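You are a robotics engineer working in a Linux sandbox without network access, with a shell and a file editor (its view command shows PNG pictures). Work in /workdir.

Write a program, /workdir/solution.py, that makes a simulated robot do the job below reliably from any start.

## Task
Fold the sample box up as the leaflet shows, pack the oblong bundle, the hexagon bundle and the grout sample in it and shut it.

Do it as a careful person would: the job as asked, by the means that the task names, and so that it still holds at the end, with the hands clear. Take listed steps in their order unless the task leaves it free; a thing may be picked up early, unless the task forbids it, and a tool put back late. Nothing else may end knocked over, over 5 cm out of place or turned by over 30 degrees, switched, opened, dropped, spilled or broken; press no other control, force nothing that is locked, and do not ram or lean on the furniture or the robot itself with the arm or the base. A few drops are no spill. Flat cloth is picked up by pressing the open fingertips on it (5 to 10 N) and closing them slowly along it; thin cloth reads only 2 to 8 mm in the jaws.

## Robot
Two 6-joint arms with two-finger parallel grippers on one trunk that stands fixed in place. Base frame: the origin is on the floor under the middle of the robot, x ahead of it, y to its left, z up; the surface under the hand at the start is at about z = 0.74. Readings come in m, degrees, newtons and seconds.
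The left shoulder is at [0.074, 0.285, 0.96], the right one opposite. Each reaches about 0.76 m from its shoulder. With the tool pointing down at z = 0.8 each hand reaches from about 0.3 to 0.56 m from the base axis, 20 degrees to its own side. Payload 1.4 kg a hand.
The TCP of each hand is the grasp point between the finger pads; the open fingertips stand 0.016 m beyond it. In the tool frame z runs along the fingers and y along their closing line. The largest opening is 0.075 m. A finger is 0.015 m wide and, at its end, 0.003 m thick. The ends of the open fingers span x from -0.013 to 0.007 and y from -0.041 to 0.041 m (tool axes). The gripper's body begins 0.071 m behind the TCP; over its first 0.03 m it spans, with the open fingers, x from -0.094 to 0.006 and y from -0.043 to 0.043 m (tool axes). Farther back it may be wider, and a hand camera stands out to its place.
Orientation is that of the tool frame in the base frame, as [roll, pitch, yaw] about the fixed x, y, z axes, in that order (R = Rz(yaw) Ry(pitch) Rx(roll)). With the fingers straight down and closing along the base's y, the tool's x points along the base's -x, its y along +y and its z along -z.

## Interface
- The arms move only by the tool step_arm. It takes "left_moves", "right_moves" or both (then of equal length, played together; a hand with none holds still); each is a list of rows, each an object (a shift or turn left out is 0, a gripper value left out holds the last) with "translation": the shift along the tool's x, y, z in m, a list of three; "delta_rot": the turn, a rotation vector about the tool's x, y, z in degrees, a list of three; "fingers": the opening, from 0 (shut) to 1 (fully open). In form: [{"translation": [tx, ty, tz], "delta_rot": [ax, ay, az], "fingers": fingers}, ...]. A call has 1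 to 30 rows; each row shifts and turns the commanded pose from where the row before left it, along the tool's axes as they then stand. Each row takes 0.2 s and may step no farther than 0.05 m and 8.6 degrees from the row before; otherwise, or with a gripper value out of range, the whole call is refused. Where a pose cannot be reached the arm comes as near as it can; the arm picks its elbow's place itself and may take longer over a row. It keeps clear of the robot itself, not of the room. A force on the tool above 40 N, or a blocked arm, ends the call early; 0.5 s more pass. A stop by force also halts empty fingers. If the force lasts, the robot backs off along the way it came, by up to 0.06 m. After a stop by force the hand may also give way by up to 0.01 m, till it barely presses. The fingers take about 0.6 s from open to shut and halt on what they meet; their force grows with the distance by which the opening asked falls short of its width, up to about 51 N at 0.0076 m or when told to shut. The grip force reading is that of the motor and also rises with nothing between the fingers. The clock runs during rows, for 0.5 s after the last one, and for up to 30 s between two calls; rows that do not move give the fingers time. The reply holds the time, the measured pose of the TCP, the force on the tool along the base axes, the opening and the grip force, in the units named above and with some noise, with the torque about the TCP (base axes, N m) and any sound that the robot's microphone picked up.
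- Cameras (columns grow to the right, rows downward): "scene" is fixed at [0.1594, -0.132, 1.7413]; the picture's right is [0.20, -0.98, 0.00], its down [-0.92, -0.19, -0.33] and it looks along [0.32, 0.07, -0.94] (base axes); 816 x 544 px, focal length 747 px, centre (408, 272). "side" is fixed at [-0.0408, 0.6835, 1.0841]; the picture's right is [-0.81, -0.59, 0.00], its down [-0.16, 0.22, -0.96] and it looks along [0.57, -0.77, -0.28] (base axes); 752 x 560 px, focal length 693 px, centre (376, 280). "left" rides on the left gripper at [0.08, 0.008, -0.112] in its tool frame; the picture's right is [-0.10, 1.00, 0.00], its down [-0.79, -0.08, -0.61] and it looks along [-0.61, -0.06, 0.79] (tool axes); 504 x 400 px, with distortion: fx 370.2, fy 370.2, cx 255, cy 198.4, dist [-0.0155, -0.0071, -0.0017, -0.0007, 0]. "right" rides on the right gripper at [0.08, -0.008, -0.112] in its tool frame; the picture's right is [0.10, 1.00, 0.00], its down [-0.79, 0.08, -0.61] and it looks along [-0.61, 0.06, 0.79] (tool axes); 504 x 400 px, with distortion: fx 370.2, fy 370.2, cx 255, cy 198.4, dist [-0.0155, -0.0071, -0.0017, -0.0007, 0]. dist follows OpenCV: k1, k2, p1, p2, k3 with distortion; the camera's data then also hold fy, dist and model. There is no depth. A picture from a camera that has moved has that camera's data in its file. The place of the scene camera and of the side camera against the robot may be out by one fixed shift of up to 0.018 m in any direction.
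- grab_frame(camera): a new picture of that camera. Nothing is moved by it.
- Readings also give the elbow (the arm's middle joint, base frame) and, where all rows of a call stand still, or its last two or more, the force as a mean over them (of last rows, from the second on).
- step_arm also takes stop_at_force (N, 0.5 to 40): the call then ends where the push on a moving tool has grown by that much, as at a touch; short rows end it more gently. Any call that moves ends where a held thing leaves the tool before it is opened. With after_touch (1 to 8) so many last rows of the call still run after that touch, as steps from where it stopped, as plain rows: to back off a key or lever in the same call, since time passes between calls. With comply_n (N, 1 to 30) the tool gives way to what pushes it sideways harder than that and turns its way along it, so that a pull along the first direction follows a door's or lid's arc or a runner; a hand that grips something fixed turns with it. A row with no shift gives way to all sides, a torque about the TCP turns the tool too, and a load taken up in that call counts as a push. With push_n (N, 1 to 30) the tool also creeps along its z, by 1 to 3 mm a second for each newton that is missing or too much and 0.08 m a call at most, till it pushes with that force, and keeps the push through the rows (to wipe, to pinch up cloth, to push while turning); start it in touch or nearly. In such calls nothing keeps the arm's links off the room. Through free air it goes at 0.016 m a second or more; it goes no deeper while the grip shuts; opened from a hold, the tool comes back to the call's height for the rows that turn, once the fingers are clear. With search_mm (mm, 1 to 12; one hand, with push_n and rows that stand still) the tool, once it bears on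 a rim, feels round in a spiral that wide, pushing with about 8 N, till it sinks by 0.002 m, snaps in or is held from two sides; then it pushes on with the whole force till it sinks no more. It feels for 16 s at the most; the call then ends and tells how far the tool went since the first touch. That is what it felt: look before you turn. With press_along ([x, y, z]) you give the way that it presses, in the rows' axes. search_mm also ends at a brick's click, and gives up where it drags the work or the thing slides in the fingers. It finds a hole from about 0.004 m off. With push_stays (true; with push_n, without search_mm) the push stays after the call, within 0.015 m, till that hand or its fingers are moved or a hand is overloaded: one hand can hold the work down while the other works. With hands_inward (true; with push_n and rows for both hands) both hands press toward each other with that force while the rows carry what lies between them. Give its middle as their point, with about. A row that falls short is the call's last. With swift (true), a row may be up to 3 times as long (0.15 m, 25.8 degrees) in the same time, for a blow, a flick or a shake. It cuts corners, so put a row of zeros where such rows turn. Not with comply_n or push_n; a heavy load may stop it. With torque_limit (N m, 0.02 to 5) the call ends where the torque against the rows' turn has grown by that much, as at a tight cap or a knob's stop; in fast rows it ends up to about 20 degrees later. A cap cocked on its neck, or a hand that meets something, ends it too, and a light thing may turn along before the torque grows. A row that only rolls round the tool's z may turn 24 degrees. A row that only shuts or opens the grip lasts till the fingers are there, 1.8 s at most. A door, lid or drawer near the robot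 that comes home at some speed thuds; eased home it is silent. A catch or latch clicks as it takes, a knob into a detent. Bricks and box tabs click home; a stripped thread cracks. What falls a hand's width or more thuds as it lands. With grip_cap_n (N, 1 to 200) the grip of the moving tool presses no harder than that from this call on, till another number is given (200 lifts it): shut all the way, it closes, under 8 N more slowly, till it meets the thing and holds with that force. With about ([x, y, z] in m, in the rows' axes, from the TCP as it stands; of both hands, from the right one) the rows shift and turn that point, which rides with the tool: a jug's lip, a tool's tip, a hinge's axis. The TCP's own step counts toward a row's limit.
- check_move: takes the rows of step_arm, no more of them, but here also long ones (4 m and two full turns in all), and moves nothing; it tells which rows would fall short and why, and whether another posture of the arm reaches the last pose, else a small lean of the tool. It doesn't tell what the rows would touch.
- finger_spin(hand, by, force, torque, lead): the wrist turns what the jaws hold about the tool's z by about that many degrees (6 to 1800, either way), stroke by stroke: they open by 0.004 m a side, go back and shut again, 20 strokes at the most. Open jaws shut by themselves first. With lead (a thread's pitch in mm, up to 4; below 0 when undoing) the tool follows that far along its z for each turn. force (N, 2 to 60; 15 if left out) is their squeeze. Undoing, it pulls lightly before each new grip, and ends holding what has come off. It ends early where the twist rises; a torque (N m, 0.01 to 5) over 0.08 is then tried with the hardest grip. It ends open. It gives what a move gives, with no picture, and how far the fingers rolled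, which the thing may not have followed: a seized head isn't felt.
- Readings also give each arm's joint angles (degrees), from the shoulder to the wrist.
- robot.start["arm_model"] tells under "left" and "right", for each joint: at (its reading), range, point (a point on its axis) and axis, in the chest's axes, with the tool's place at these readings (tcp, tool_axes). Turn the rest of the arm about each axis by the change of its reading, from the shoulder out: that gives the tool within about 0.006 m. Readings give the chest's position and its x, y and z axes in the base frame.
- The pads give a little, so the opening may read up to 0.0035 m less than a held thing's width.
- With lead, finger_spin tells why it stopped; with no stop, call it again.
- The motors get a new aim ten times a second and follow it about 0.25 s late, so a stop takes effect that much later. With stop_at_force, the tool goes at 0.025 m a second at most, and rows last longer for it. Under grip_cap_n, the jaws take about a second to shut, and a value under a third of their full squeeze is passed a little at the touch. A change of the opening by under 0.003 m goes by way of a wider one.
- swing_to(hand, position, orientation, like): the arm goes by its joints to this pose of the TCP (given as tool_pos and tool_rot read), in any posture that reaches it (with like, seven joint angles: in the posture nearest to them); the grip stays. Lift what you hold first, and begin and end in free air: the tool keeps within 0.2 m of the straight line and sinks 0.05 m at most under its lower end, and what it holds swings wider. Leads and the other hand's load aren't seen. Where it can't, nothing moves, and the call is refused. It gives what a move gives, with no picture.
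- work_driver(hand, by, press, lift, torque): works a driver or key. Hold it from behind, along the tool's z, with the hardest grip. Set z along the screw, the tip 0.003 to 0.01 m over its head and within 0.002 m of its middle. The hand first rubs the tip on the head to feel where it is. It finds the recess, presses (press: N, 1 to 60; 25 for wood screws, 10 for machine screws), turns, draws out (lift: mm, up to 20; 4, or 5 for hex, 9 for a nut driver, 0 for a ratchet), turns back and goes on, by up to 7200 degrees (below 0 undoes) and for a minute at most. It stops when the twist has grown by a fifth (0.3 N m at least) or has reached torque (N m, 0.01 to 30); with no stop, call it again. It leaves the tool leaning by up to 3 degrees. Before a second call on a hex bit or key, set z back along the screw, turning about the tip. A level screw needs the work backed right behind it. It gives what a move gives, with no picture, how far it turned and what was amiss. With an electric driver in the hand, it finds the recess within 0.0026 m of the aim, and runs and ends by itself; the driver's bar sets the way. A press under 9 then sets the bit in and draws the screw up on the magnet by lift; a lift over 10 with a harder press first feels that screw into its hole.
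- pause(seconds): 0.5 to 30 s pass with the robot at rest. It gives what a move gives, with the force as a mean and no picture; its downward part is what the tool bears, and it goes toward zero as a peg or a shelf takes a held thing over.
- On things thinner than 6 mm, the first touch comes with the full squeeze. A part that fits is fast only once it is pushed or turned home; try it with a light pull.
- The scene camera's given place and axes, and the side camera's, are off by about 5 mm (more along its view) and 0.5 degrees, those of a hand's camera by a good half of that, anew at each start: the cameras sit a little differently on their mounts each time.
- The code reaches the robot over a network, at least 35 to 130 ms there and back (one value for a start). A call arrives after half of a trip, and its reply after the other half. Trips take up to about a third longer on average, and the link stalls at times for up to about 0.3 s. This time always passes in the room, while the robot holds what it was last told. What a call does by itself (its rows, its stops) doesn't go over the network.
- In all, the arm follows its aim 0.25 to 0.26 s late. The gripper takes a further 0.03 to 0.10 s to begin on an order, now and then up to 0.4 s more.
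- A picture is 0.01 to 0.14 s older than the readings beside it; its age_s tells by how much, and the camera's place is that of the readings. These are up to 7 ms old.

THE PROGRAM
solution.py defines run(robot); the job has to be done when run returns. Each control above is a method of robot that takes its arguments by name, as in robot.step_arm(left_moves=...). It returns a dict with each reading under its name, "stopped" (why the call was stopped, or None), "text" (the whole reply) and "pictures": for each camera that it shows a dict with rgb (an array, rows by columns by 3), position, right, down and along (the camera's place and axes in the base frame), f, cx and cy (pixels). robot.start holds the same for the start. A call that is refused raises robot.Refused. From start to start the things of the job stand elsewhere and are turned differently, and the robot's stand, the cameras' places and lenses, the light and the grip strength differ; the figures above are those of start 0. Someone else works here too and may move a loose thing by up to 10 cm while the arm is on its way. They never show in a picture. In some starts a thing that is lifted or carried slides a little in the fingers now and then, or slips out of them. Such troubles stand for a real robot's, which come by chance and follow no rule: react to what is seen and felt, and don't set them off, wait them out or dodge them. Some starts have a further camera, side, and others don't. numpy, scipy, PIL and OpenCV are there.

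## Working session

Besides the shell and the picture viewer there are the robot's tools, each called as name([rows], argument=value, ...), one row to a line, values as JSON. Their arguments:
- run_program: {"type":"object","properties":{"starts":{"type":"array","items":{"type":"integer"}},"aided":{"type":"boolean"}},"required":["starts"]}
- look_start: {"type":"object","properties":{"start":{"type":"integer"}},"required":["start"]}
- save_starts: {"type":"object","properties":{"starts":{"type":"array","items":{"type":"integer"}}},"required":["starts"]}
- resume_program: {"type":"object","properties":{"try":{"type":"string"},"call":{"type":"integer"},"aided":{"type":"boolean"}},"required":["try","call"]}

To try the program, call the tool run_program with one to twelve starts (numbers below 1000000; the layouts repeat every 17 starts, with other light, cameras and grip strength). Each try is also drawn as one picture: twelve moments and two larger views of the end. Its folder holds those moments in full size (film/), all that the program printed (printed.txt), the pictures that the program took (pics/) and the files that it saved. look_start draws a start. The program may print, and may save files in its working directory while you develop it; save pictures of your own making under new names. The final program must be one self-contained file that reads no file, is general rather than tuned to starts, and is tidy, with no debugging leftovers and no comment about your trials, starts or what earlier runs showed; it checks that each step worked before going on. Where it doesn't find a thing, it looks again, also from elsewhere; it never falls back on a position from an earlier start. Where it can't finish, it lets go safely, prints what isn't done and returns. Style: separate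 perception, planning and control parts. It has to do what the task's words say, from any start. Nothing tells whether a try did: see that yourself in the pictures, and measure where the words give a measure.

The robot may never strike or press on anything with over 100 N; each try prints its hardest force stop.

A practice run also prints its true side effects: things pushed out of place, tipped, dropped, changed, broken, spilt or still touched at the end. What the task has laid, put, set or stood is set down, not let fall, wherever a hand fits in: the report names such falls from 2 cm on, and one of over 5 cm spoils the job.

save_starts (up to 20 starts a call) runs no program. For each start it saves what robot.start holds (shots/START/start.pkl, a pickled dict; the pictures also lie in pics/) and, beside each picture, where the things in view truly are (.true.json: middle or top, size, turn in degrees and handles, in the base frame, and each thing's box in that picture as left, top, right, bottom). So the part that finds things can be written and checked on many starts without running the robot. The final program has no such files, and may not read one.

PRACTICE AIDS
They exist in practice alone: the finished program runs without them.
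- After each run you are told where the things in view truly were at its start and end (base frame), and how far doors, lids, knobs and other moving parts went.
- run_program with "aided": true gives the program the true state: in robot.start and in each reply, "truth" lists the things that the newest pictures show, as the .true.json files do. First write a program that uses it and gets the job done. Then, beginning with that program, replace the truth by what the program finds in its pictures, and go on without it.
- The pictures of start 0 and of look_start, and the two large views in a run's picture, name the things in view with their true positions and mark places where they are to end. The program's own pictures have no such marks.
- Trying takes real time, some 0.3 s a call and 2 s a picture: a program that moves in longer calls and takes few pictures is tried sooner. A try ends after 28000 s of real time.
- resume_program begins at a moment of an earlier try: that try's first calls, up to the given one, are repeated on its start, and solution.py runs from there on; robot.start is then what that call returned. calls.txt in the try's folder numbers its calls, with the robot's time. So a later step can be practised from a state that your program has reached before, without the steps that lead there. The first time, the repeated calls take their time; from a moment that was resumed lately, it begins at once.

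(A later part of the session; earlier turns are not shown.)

```bash
cd /workdir; wc -l dev/*.py; cat dev/mk.sh; cat dev/job.py
```

```text
    20 dev/an1.py
    42 dev/an2.py
    17 dev/an3.py
    20 dev/an4.py
    26 dev/an5.py
    29 dev/an6.py
    25 dev/an7.py
    27 dev/an8.py
    13 dev/calls.py
   203 dev/ctl.py
    72 dev/devh.py
    43 dev/devj.py
    17 dev/draw.py
    21 dev/e1.py
    13 dev/e10.py
    22 dev/e11.py
    10 dev/e12.py
    14 dev/e13.py
     9 dev/e14.py
    14 dev/e15.py
    34 dev/e16.py
    33 dev/e17.py
    26 dev/e18.py
    10 dev/e19.py
    30 dev/e2.py
    43 dev/e20.py
    25 dev/e3.py
    23 dev/e4.py
    27 dev/e5.py
    52 dev/e6.py
    44 dev/e7.py
    42 dev/e8.py
    44 dev/e9.py
    65 dev/exp_base.py
    42 dev/fake.py
    66 dev/fing.py
    56 dev/fit0.py
   588 dev/job.py
   154 dev/kin.py
    23 dev/map1.py
    82 dev/model.py
    10 dev/mont.py
    20 dev/off.py
   123 dev/place.py
   779 dev/plan.py
   372 dev/see.py
    42 dev/shape.py
    41 dev/sim.py
    12 dev/t1.py
    11 dev/t2.py
    10 dev/t3.py
    11 dev/t4.py
    12 dev/t5.py
    11 dev/t6.py
     8 dev/t7.py
     6 dev/t8.py
    24 dev/util.py
  3658 total
#!/bin/bash
cd /workdir/dev; cat kin.py model.py shape.py see.py place.py plan.py ctl.py job.py devh.py devj.py "$@" > ../solution.py; python3 -m py_compile ../solution.py


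# ----------------------------------------------------------------------------- the job

class Trouble(Exception):
    """A piece of work went wrong; the hands are to back off before anything else is tried."""


class Failure(Exception):
    """The job can't be finished."""


def other(hand):
    return HANDS[hand == "left"]


class Job:
    def __init__(self, robot):
        self.rig = Rig(robot)
        self.belief, self.random = self.rig.belief, np.random.default_rng(1)
        self.eye = np.array(robot.start["pictures"]["scene"]["position"])
        self.things, self.packed, self.loads, self.gripping = {}, {}, {}, set()
        self.table, self.leaflet, self.whim = None, None, 0

    def scene(self):
        box = self.belief.box()
        things = {**self.things, **{name: box @ frame for name, frame in self.packed.items()}}
        scene = Scene(self.belief.arms, self.eye, self.table, self.leaflet, things, box, self.belief.angles(), self.whim,
                      self.rig.bumps)
        return scene.but(loads=dict(self.loads))

    def ensure(self, what, done, act, tries=4):
        """Do a piece of work until it is seen to be done, going another way after each try that failed."""
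        self.rig.bumps = 0
        for self.whim in range(tries):
            try:
                if done():
                    return
                act()
            except Trouble as trouble:
                print("%s: %s" % (what, trouble))
                self.recover()
        if not done():
            raise Failure(what)

    def recover(self):
        for hand in list(self.loads):
            self.set_down(hand)
        self.back_off(*HANDS)
        self.belief.loosen("box", [8, 8, 2])
        self.look(*HANDS)

    def set_down(self, hand):
        """Lower what a hand carries straight down till it stands, and let it go."""
        tool, load = self.rig.tool(hand), self.loads.pop(hand)
        balls = carried(tool[None], load)[0]
        down = raised(tool, TABLE - (balls[:, 2] - balls[:, 3]).min())
        self.rig.move(0.04, {"stop_at_force": 12}, **{hand: Step(down, -3 * Z)})
        self.back_off(hand)

    # -- looking

    def spot(self, view, name, around=None, reach=0.45, base=TABLE):
        """Find a thing in a view, near a place or anywhere; tells whether it was seen."""
        score, frame = find_thing(self.belief, view, name, np.array([0.5, -0.1, 0]) if around is None else around, reach, base)
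        others = [np.linalg.norm((frame - known)[:2, 3]) for k, known in self.things.items() if k != name]
        self.trace_thing(view, name, score, frame)
        if score < 0.68 or min(others, default=1) < 0.04 or self.scene().on_table(frame[:3, 3]) < -0.01:
            return False
        if name in self.things:
            turned = rotvec(frame[:3, :3] @ self.things[name][:3, :3].T)[2]
            frame[:3, :3] = turn(Z, 0 if name == "grout sample" else wrap(2 * turned) / 2) @ self.things[name][:3, :3]
        self.things[name] = frame
        return True

    def search(self, *names):
        """Look for things from above and, if need be, with a hand's camera from one place after another."""
        for target in (None, (0.45, -0.25), (0.35, -0.12), (0.58, -0.15), (0.4, -0.42), (0.55, 0.05), (0.35, 0.2)):
            missing = [name for name in names if name not in self.things and name not in self.packed]
            if not missing:
                return
            hand = "right" if target is None or target[1] < 0.1 else "left"
            if target is not None:
                balls = self.scene().balls(other(hand), self.rig.tool(other(hand))[None], OPEN)[0]
                watch = plan_watch(self.scene(), hand, self.belief.mount(hand), np.array([*target, TABLE]), self.rig.tool(hand), balls)
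                if watch is None:
                    continue
                self.travel({hand: OPEN}, **{hand: watch})
            for view in map(self.rig.view, (hand, "scene")):
                missing = [name for name in missing if not self.spot(view, name)]
        if missing:
            raise Trouble("the " + missing[0] + " is not to be seen")

    # -- moving

    def step(self, tool, force=NONE, width=None, at=(0, 0, TIP)):
        """A step given in the box frame."""
        box = self.belief.box()
        return Step(box @ tool, box[:3, :3] @ force, at, None if width is None else width / OPEN)

    def move(self, speed, options=None, **ways):
        stop = self.rig.move(speed, options, **ways)
        if stop:
            raise Trouble("a move was stopped: " + stop)

    def travel(self, widths, **goals):
        """Take the hands through free air to these poses in the base frame, with these openings."""
        now = {h: self.rig.tool(h) for h in HANDS}
        opened = {h: max(widths.get(h, 0), self.rig.hands[h].width) for h in HANDS}
        ways = next((ways for ways in plan_travel(self.scene(), now, goals, opened, self.random) if not self.rig.objects_to(ways)), None)
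        if ways is None:
            raise Trouble("no free way")
        self.move(0.22, **{h: [Step(T, fingers=widths[h] / OPEN if h in widths else None) for T in way]
                           for h, way in ways.items()})
        for hand in goals:
            self.rig.learn_friction(hand)

    def go_alone(self, option, width, target):
        """One hand goes to where its work begins; the other gets out of the way and watches."""
        idle, box = other(option.hand), self.belief.box()
        watch = plan_watch(self.scene(), idle, self.belief.mount(idle), apply(box, target), self.rig.tool(idle), option.sweeps)
        if watch is None:
            raise Trouble("no place for the idle hand")
        self.travel({option.hand: width}, **{option.hand: box @ option.keys[0], idle: watch})
        self.confirm(idle, option.hand)

    def confirm(self, *cameras):
        """Look again before touching the box: the plan holds only if it still stands about where it did."""
        planned = stand_of(self.belief.box())
        self.look(*cameras)
        if np.linalg.norm((stand_of(self.belief.box()) - planned) * [1, 1, 0.002]) > 0.025:
            raise Trouble("the box is not where it was")

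    def expect(self, angles, spread):
        for crease, angle in angles.items():
            self.belief.reset(crease, angle, spread)

    def back_off(self, *hands, least=0.025):
        """Ease off and rise straight up."""
        ways = {}
        for hand in hands:
            tool, width = self.rig.tool(hand), self.rig.hands[hand].width
            eased = Step(tool, fingers=min(width / OPEN + 0.3, 1) if hand in self.gripping else None)
            ways[hand] = [eased] * 3 + [Step(raised(tool, max(least, TABLE + HOVER - apply(tool, [0, 0, TIP])[2])))]
        self.gripping -= set(hands)
        return self.rig.move(0.12, {"grip_cap_n": 200}, **ways)

    # -- folding

    def lift(self, crease):
        """Stand across the crease, nip the flat panel's cut edge and roll it up, so that a finger fits under it."""
        fold, (cost, option) = FOLDS[crease], plan_lift(self.scene(), crease)
        self.report("lift " + crease, cost, option, None)
        if option is None:
            raise Trouble("no way to lift the " + crease)
        hand, level = option.hand, turn(np.cross(fold.outward, Z), 3) @ option.keys[1][:3, :3]
        inner = np.array([0, -np.sign(level[:, 1] @ fold.outward) * OPEN / 2, TIP])

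        def stand(roll, width, press=0.0, up=0.0, asked=None, spread=0.0):
            tool = straddling(level, fold.outward, option.made_of + up * Z, roll, width)
            return self.step(tool, -press * Z, asked, inner * [1, width / OPEN * (1 - 2 * spread), 1])

        self.go_alone(option, OPEN, fold.edge)
        wanted = 2 if crease == "front" else 1
        for attempt in range(5):
            self.move(0.12, **{hand: stand(-3, OPEN, up=0.014)})
            if attempt % 2 == 0:
                self.look(hand)
                self.move(0.12, **{hand: stand(-3, OPEN, up=0.014)})
            self.rig.settle(hand)
            self.move(0.03, **{hand: [stand(-3, OPEN, up=-0.003), stand(-3, OPEN, NIP_PRESS, spread=0.2)]})
            self.gripping.add(hand)
            self.move(0.03, {"grip_cap_n": 16}, **{hand: [stand(-3, 0.069, NIP_PRESS, asked=0.048, spread=0.2)] * 6})
            rolled = stand(fold.roll, 0.066, NIP_PRESS)
            self.move(0.1, **{hand: [rolled] * 3})
            self.check("rolled")
            if self.rig.hands[hand].width > 0.0495 and self.rig.hands[hand].squeeze > 2.5:
                self.rig.wait(3)
                wanted -= 1
                self.expect({crease: 19} if crease != "front" else {"top": 5, "inner": 10 if wanted else 20}, 5)
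            self.move(0.1, {"grip_cap_n": 200}, **{hand: [stand(fold.roll, 0.066, 10, asked=OPEN), stand(fold.roll, OPEN),
                                                           stand(10, OPEN, up=0.012 if wanted else 0.07)]})
            self.gripping.discard(hand)
            self.belief.loosen("box", [2, 2, 0.7])
            if not wanted:
                break
        else:
            self.back_off(hand)
        self.look(hand, other(hand))

    def raise_edge(self, crease):
        self.arrange(crease, lambda scene: plan_lift(scene, crease)[0], 1.0)
        self.lift(crease)

    def take_hold(self, worker, holder, width=0.0, press=True):
        box = self.belief.box()
        self.travel({worker.hand: width, holder.hand: 0.0}, **{option.hand: box @ option.keys[0] for option in (worker, holder)})
        self.confirm(worker.hand, holder.hand)
        down = holder.keys[1]
        self.move(0.12, **{holder.hand: self.step(raised(down, 0.012)), worker.hand: self.step(worker.keys[0])})
        self.move(0.04, **{holder.hand: [self.step(raised(down, -0.003)), self.step(down, -HOLD_PRESS * Z)] if press else
                           [self.step(down), self.step(holder.keys[2])]})

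    def stroke(self, speed, worker, holder, steps, options=None):
        """The worker goes through these steps; the holder bears most of their sideways push."""
        ways = {worker.hand: steps}
        if holder:
            held = self.rig.hands[holder.hand].last
            ways[holder.hand] = [Step(held.tool, step.force * [-0.75, -0.75, 0] + held.force[2] * Z) for step in steps]
        for _ in range(4):
            stop = self.rig.move(speed, options, **ways)
            if not stop:
                return
            if "left the tool" not in stop and "force on the tool" not in stop:
                break
            ways = {hand: way[-1:] for hand, way in ways.items()}
        raise Trouble("a move was stopped: " + stop)

    def drive(self, worker, holder, steps, along, stride=0.012, most=13.0, extra=NONE):
        """Work along the steps stride by stride, adding to their force whatever keeps the hand on its way."""
        hand, along = worker.hand, self.belief.box()[:3, :3] @ along
        points = np.array([apply(step.tool, step.at) for step in steps])
        moves = np.diff(points, axis=0)
        way = np.r_[0, np.cumsum(np.linalg.norm(moves, axis=1) + 1e-5)]
        goal, off, stays = 0.0, 0.0, 0
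        for _ in range(int(2.5 * way[-1] / stride) + 6):
            goal = min(goal + max(stride - 1.5 * max(off - 0.003, 0), 0), way[-1])
            i = min(np.searchsorted(way, goal, "right") - 1, len(moves) - 1)
            step = steps[i].toward(steps[i + 1], (goal - way[i]) / (way[i + 1] - way[i]))
            step.force = step.force + extra
            if np.linalg.norm(step.force) > most:
                if goal > 0.85 * way[-1]:
                    break
                raise Trouble("the card does not give")
            self.stroke(0.06, worker, holder, [step])
            miss = self.rig.miss(hand, step.at)
            miss -= along * np.clip(miss @ along, -0.01, 0.01)
            off, stays = np.linalg.norm(miss), stays + (goal == way[-1])
            self.trace(goal, way[-1], off, step, hand)
            if stays and off < 0.002 + 0.001 * stays:
                break
            extra = extra + 0.7 * self.rig.hands[hand].force_for(miss * max(1 - 0.0015 / off, 0))
            aside = extra - unit(moves[i] + 1e-9) * (unit(moves[i] + 1e-9) @ extra)
            extra = extra - aside * max(1 - 2.5 / (np.linalg.norm(aside) + 1e-9), 0)
        return self.rig.hands[hand].last, extra

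    def come_beside(self, worker, holder, first, away):
        """Bring the worker down a little away from its first step, gently where the table is near."""
        outside = shifted(first.tool, self.belief.box()[:3, :3] @ away)
        self.stroke(0.12, worker, holder, [Step(raised(outside, 0.014))])
        self.stroke(0.03, worker, holder, [Step(outside)])
        self.check("outside")
        self.stroke(0.05, worker, holder, [first])

    def sweep(self, fold, worker, holder, now, over, seconds, most):
        """Push the panel round to this angle, keep it there a while, and ease it back. Tells the angles it is left at."""
        axes, place, start = worker.keys[1][None, :3, :3], np.array([worker.made_of]), now[fold.crease]
        depth = min(fold.depth, fold.corner(now, 0.0)[2] - 0.001)
        states = fold.states(now, over, int((over - start) / 9) + 2)
        steps = [self.step(tool_poses(axes, fold.tips(axes, state, place, depth))[0], fold.push(state, start, fold.ramp(axes)[0]))
                 for state in states]
        steps[0].force = self.belief.box()[:3, :3] @ (-2.0 * fold.outward - 0.5 * Z)
        self.come_beside(worker, holder, steps[0], 0.01 * fold.outward)
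        last, _ = self.drive(worker, holder, steps, fold.along, most=most)
        self.check("over")
        if seconds:
            self.rig.wait(seconds)
        rest = max(start, 0.58 * over - 7)
< truncated lines 330-364 >
...er, lead, goal = plan_ear(self.scene(), ear)
        self.report(ear + " %d lead %d" % (goal, lead), cost, worker, holder)
        if worker is None:
            raise Trouble("no way to reach the " + ear)
        self.take_hold(worker, holder, ear_jaws(lead))
        (axes, spot), first = worker.made_of, self.belief.angle(ear) + lead
        self.shut_on(worker)
        held = lambda state, moment=0.0: self.step(pinching(axes, panel_frames(state)[ear], spot), moment * panel_frames(state)[ear][:3, 2])
        self.stroke(0.12, worker, holder, [held(state, 1.0) for state in ear_states(ear, first, goal, 12)[1:]])
        self.check("turned")
        self.rig.wait(7)
        rest = {ear: 0.6 * goal - 1, PANELS[ear][0]: 90}
        self.stroke(0.12, worker, holder, [held({**rest, ear: (goal + rest[ear]) / 2}), held(rest)])
        self.check("back")
        self.open_off(worker.hand)
        self.expect({ear: rest[ear]}, 4)
        self.let_go(worker, holder)

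    def lift_lid(self):
        """Pinch the flap and lift the lid by it, till the back wall's crease stays bent."""
        self.arrange("lid", lambda scene: plan_lid_lift(scene)[0], 1.6)
        cost, worker, holder = plan_lid_lift(self.scene())
        self.report("lid lift", cost, worker, holder)
        if worker is None:
            raise Trouble("no way to lift the lid")
        self.take_hold(worker, holder, JAWS)
        (axes, spot), states = worker.made_of, lifting_states(self.belief.angles(), 9)
        self.shut_on(worker)
        steps = [self.step(pinching(axes, panel_frames(state)["flap"], spot), 1.2 * panel_frames(state)["lid"][:3, 2]) for state in states]
        self.stroke(0.1, worker, holder, steps[1:])
        self.check("lifted")
        self.rig.wait(2)
        self.stroke(0.1, worker, holder, [Step(step.tool) for step in steps[-2:2:-1]])
        self.open_off(worker.hand)
        self.expect({"back": 19, "lid": 4}, 5)
        self.let_go(worker, holder)

    def raise_lid(self):
        """Push the lid up from behind till it stays standing."""
        self.arrange("shut", shutting_cost, 1.8)
        fold, (cost, worker) = FOLDS["back"], plan_raise(self.scene())
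        self.report("raise", cost, worker, None)
        if worker is None:
            raise Trouble("no way to raise the lid")
        self.go_alone(worker, 0.0, 0.1 * Y)
        axes, place, now = worker.keys[1][None, :3, :3], np.array([worker.made_of]), self.belief.angles()
        at = lambda state, force=NONE: self.step(tool_poses(axes, fold.tips(axes, state, place, fold.depth))[0], force)
        steps = [at(state, fold.push(state, now["back"], 90)) for state in raising_states(now, 5)]
        self.come_beside(worker, None, steps[0], 0.012 * fold.outward)
        self.drive(worker, None, steps, X, 0.015, 12)
        self.check("over")
        self.rig.wait(6)
        self.stroke(0.08, worker, None, [at({**now, "back": back, "lid": lid}) for back, lid in ((78, 33), (62, 24), (48, 12))])
        self.back_off(worker.hand, least=0.05)
        self.expect(RAISED, 7)
        self.belief.loosen("box", [4, 4, 1.5])
        self.look(*HANDS)

    def tuck(self):
        """Pull the lid over, tuck its flap in behind the front wall and press the lid home; the flap's spring keeps it shut."""
        self.arrange("shut", lambda scene: plan_tuck(scene)[0], 2.0)
        cost, worker, holder = plan_tuck(self.scene())
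        self.report("tuck", cost, worker, holder)
        if worker is None:
            raise Trouble("no way to shut the lid")
        self.go_alone(worker, OPEN, 0.03 * Z)
        level, place = worker.made_of
        stages, rear = tuck_stations(level[None], np.array([place]), self.belief.angles()), np.sign(level[1, 1])

        def steps(stations, finger):
            return [self.step(tools[0], force, width, (0, finger * width / 2, TIP)) for tools, width, force, _ in stations]

        pull = steps(stages[0], rear)
        self.stroke(0.08, worker, None, [Step(shifted(pull[0].tool, self.belief.box()[:3, :3] @ [0, 0.006, up])) for up in (0.04, 0)])
        self.drive(worker, None, pull, X, 0.015, 10)
        self.expect({name: stages[0][-1][3][name] for name in LOWERED}, 3)
        self.belief.loosen("box", [3, 3, 1])
        self.check("over")
        self.travel({holder.hand: 0.0}, **{holder.hand: self.belief.box() @ holder.keys[0]})
        self.look(holder.hand, worker.hand)
        self.move(0.1, **{holder.hand: self.step(holder.keys[1])})
        self.move(0.03, **{holder.hand: self.step(holder.keys[2])})
        if stages[1]:
            tuck = steps(stages[1], -rear)
            self.stroke(0.05, worker, holder, tuck[:1])
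            self.drive(worker, holder, tuck, X, 0.007, 16)
            self.check("tucked")
        press = steps(stages[2], rear)
        self.stroke(0.04, worker, holder, press[:1])
        self.drive(worker, holder, press, X, 0.008, 14, -2 * Z)
        self.check("pressed")
        self.rig.wait(10)
        self.back_off(worker.hand, least=0.11)
        self.stroke(0.05, holder, None, [self.step(holder.keys[1])])
        self.back_off(holder.hand, least=0.09)
        self.expect({"back": 87, "lid": 91, "flap": 88}, 8)
        self.belief.loosen("box", [4, 4, 1.5])
        self.look(*HANDS)

    def shut(self):
        if self.belief.angle("back") + self.belief.angle("lid") < 68:
            self.raise_lid()
        self.tuck()

    def arrange(self, work, cost_of, good):
        """Slide the box to where this piece of work can be done, unless it can be done where it stands."""
        for _ in range(2):
            stand = plan_stand(self.scene(), work, cost_of, good)
            if stand is None:
                return
            goal = standing(stand)[0]
            for _ in range(3):
                if self.slide(goal) == 1:
                    break
            good += 1.5

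    def slide(self, far_goal):
        """Take the box by a standing wall and slide it toward this pose; tells what share of the way one grip served for."""
        for share in (1, 0.6, 0.35):
            goal = blend(self.belief.box(), far_goal, share)
            cost, option = plan_slide(self.scene(), goal)
            if option is not None:
                break
        else:
            raise Trouble("no way to slide the box")
        self.report("slide %s %s" % (stand_of(goal) * [100, 100, 1], share), cost, option, None)
        self.go_alone(option, JAWS, option.keys[1][:3, 3])
        self.shut_on(option)
        box, hand = self.belief.box(), option.hand
        held = inv(box) @ self.rig.hands[hand].last.tool
        self.move(0.08, **{hand: [blend(box, goal, share) @ held for share in np.linspace(0, 1, 9)[1:]]})
        self.belief.get("box")[:] += [*(1000 * (goal - box)[:2, 3]), rotvec(goal[:3, :3] @ box[:3, :3].T)[2]]
        self.open_off(hand)
        self.belief.loosen("box", [5, 5, 2])
        self.look(hand, other(hand))
        return share

    def shut_on(self, option):
        """Come down over a standing panel with the jaws ajar and shut them on it."""
        hand, (above, around, held) = option.hand, option.keys[:3]
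        self.move(0.08, **{hand: [self.step(above), self.step(around)]})
        self.rig.settle(hand, within=0.002)
        self.gripping.add(hand)
        self.move(0.05, {"grip_cap_n": 30}, **{hand: [self.step(around, width=self.rig.hands[hand].width)] + [self.step(held, width=0.0)] * 4})
        self.check("pinched")

    def open_off(self, hand, back=0.04):
        last = self.rig.hands[hand].last
        opened = Step(last.tool, fingers=0.022 / OPEN)
        self.move(0.1, {"grip_cap_n": 200}, **{hand: [Step(last.tool), opened, opened, opened, Step(last.tool @ pose(p=-back * Z))]})
        self.gripping.discard(hand)

    def roll_front(self):
        """Press the inner wall over the ears, and nip it down against the front wall till its tabs click."""
        self.arrange("roll", lambda scene: plan_roll(scene)[0], 1.0)
        cost, worker, holder = plan_roll(self.scene())
        self.report("roll", cost, worker, holder)
        if worker is None:
            raise Trouble("no way to reach the front wall")
        level, place = worker.made_of
        stations = roll_stations(level[None], np.array([place]), self.belief.angles())
        self.take_hold(worker, holder, stations[0][1])
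        steps = [self.step(tools[0], force, width, (0, np.sign(level[1, 1]) * width / 2, TIP))
                 for tools, width, force, _ in stations]
        self.come_beside(worker, holder, steps[0], -0.014 * Y)
        clicks = self.rig.clicks
        self.drive(worker, holder, steps[:-2], X, 0.009, 20)
        self.check("tucked")
        nipped = steps[-1].tool
        self.gripping.add(worker.hand)
        self.stroke(0.06, worker, holder, [Step(nipped, -3 * Z, fingers=0.0105 / OPEN)] * 3)
        self.check("closed")
        ridge = bearing(level[None], np.array([place]))[0]
        self.stroke(0.06, worker, holder, [self.step(raised(ridge, 0.008), -2 * Z, at=RAIL)])
        for press in (19, 25, 30):
            if self.rig.clicks < clicks + 2:
                self.stroke(0.04, worker, holder, [self.step(ridge, -press * Z, 0.0105, RAIL)] * 3)
                self.check("borne")
                self.stroke(0.04, worker, holder, [self.step(ridge, -press * Z, 0, RAIL)] * 3)
                self.check("squeezed")
        self.expect(dict(zip(CHAIN, (89, 85, 94) if self.rig.clicks > clicks else (48, 35, 70))), 2 if self.rig.clicks > clicks else 14)
        self.stroke(0.08, worker, holder, [Step(self.rig.hands[worker.hand].last.tool, fingers=0.03 / OPEN)] * 3)
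        self.gripping.discard(worker.hand)
        self.let_go(worker, holder)

    # -- the loose things

    def carry(self, name, plan):
        """Pick a thing up and set it down as planned."""
        cost, pick, put = plan
        self.report("carry " + name, cost, None, None)
        if pick is None:
            raise Trouble("no way to carry it")
        hand, planned, size = pick.hand, self.things[name], ITEMS[name][1]
        pick.sweeps = np.vstack([pick.balls, put.balls])
        self.go_alone(pick, OPEN, NONE)
        if not self.spot(self.rig.view(hand), name, planned[:3, 3], 0.06):
            del self.things[name]
            raise Trouble("it is not where it was")
        change = inv(planned) @ self.things[name]
        if np.linalg.norm(change[:2, 3]) > 0.022 or abs(rotvec(change[:3, :3])[2]) > 15:
            raise Trouble("it has been moved")
        tool = self.things.pop(name) @ pick.made_of
        self.move(0.12, **{hand: [drawn_back(tool), blend(drawn_back(tool), tool, 0.6)]})
        self.move(0.05, **{hand: tool})
        self.rig.settle(hand, within=0.002)
        self.gripping.add(hand)
        self.move(0.1, {"grip_cap_n": 200}, **{hand: [Step(tool, fingers=0.0)] * 5})
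        self.check("taken")
        self.feel_thing(hand, size)
        self.loads[hand] = carried(inv(pick.made_of)[None], thing_balls(name))[0]
        self.move(0.1, **{hand: drawn_back(tool)})
        self.feel_thing(hand, size)
        self.travel({}, **{hand: self.belief.box() @ put.keys[0]})
        self.feel_thing(hand, size)
        self.look(hand, other(hand))
        self.move(0.1, **{hand: self.step(put.keys[0])})
        self.rig.settle(hand, within=0.002)
        self.move(0.06, **{hand: self.step(raised(put.keys[2], 0.012))})
        self.rig.settle(hand, within=0.002)
        down = self.step(put.keys[2], -3 * Z)
        self.move(0.03, **{hand: [self.step(raised(put.keys[2], -0.002)), down]})
        self.check("put")
        ajar = Step(down.tool, fingers=(size + 0.01) / OPEN)
        self.move(0.08, **{hand: [ajar] * 4 + [self.step(raised(put.keys[2], HOVER))]})
        self.gripping.discard(hand)
        del self.loads[hand]
        self.things[name] = self.belief.box() @ put.made_of
        return hand

    def feel_thing(self, hand, size):
        if abs(self.rig.hands[hand].width - size + 0.001) > 0.0045:
            raise Trouble("it is not between the fingers")

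    def in_the_way(self, name):
        return np.linalg.norm(self.things[name][:2, 3] - WORK_MIDDLE) < 0.35

    def clear_room(self):
        """Move the things that lie where the box is to be folded."""
        parked = set()

        def park():
            self.search(*ITEMS)
            plans = {name: plan_parking(self.scene(), name) for name in ITEMS if name not in parked and self.in_the_way(name)}
            name = min(plans, key=lambda name: plans[name][0], default=None)
            if name is None or plans[name][1] is None:
                parked.update(ITEMS)
            else:
                self.carry(name, plans[name])
                parked.add(name)

        self.ensure("moving the samples aside", lambda: len(parked) == len(ITEMS), park, 9)

    def pack(self, name):
        self.search(name)
        plan = plan_packing(self.scene(), name)
        if plan[0] > 2.5:
            self.carry(name, plan_parking(self.scene(), name))
            self.arrange("pack", lambda scene: plan_packing(scene, name)[0], 1.5)
            plan = plan_packing(self.scene(), name)
        hand = self.carry(name, plan)
        self.spot(self.rig.view(hand), name, self.things[name][:3, 3], 0.04, TABLE + CARD)
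        self.packed[name] = inv(self.belief.box()) @ self.things.pop(name)

    # -- the whole job

    def do_all(self):
        angle, sides = self.belief.angle, ("near", "far")
        self.clear_room()
        for side in sorted(sides, key=lambda side: folding_cost(self.scene(), side, 162)):
            self.ensure("the %s side" % side, lambda: angle(side) > 83.5, lambda: self.fold(side, 162, 10, 18), 5)
        self.ensure("the front wall's edge", lambda: not is_flat(self.belief.angles(), "front"), lambda: self.raise_edge("front"))
        for ear in [side + end for end in (" front ear", " back ear") for side in sides]:
            self.ensure("the " + ear, lambda: angle(ear) > 72, lambda: self.turn_ear(ear))
        for ear in ("near front ear", "far front ear"):
            self.ensure("the " + ear, lambda: angle(ear) > 78, lambda: self.turn_ear(ear))
        self.ensure("the front wall", lambda: angle("front") > 25, lambda: self.fold("front", 72, 0))
        self.ensure("the inner wall", lambda: sum(map(angle, CHAIN)) > 255, self.roll_front, 3)
        for wing in ("far wing", "near wing"):
            self.ensure("the " + wing, lambda: angle(wing) > 88, lambda: self.fold(wing, 162, 8, 14))
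        self.ensure("the flap", lambda: angle("flap") > 46, lambda: self.fold("flap", 112, 5, 16))
        self.ensure("the back wall", lambda: angle("back") > 8, self.lift_lid)
        self.ensure("the back wall", lambda: angle("back") > 38, lambda: self.fold("back", 92, 8))
        for name in ITEMS:
            self.ensure("packing the " + name, lambda: name in self.packed, lambda: self.pack(name), 5)
        self.ensure("shutting the lid", lambda: angle("back") + angle("lid") > 173, self.shut, 3)
```

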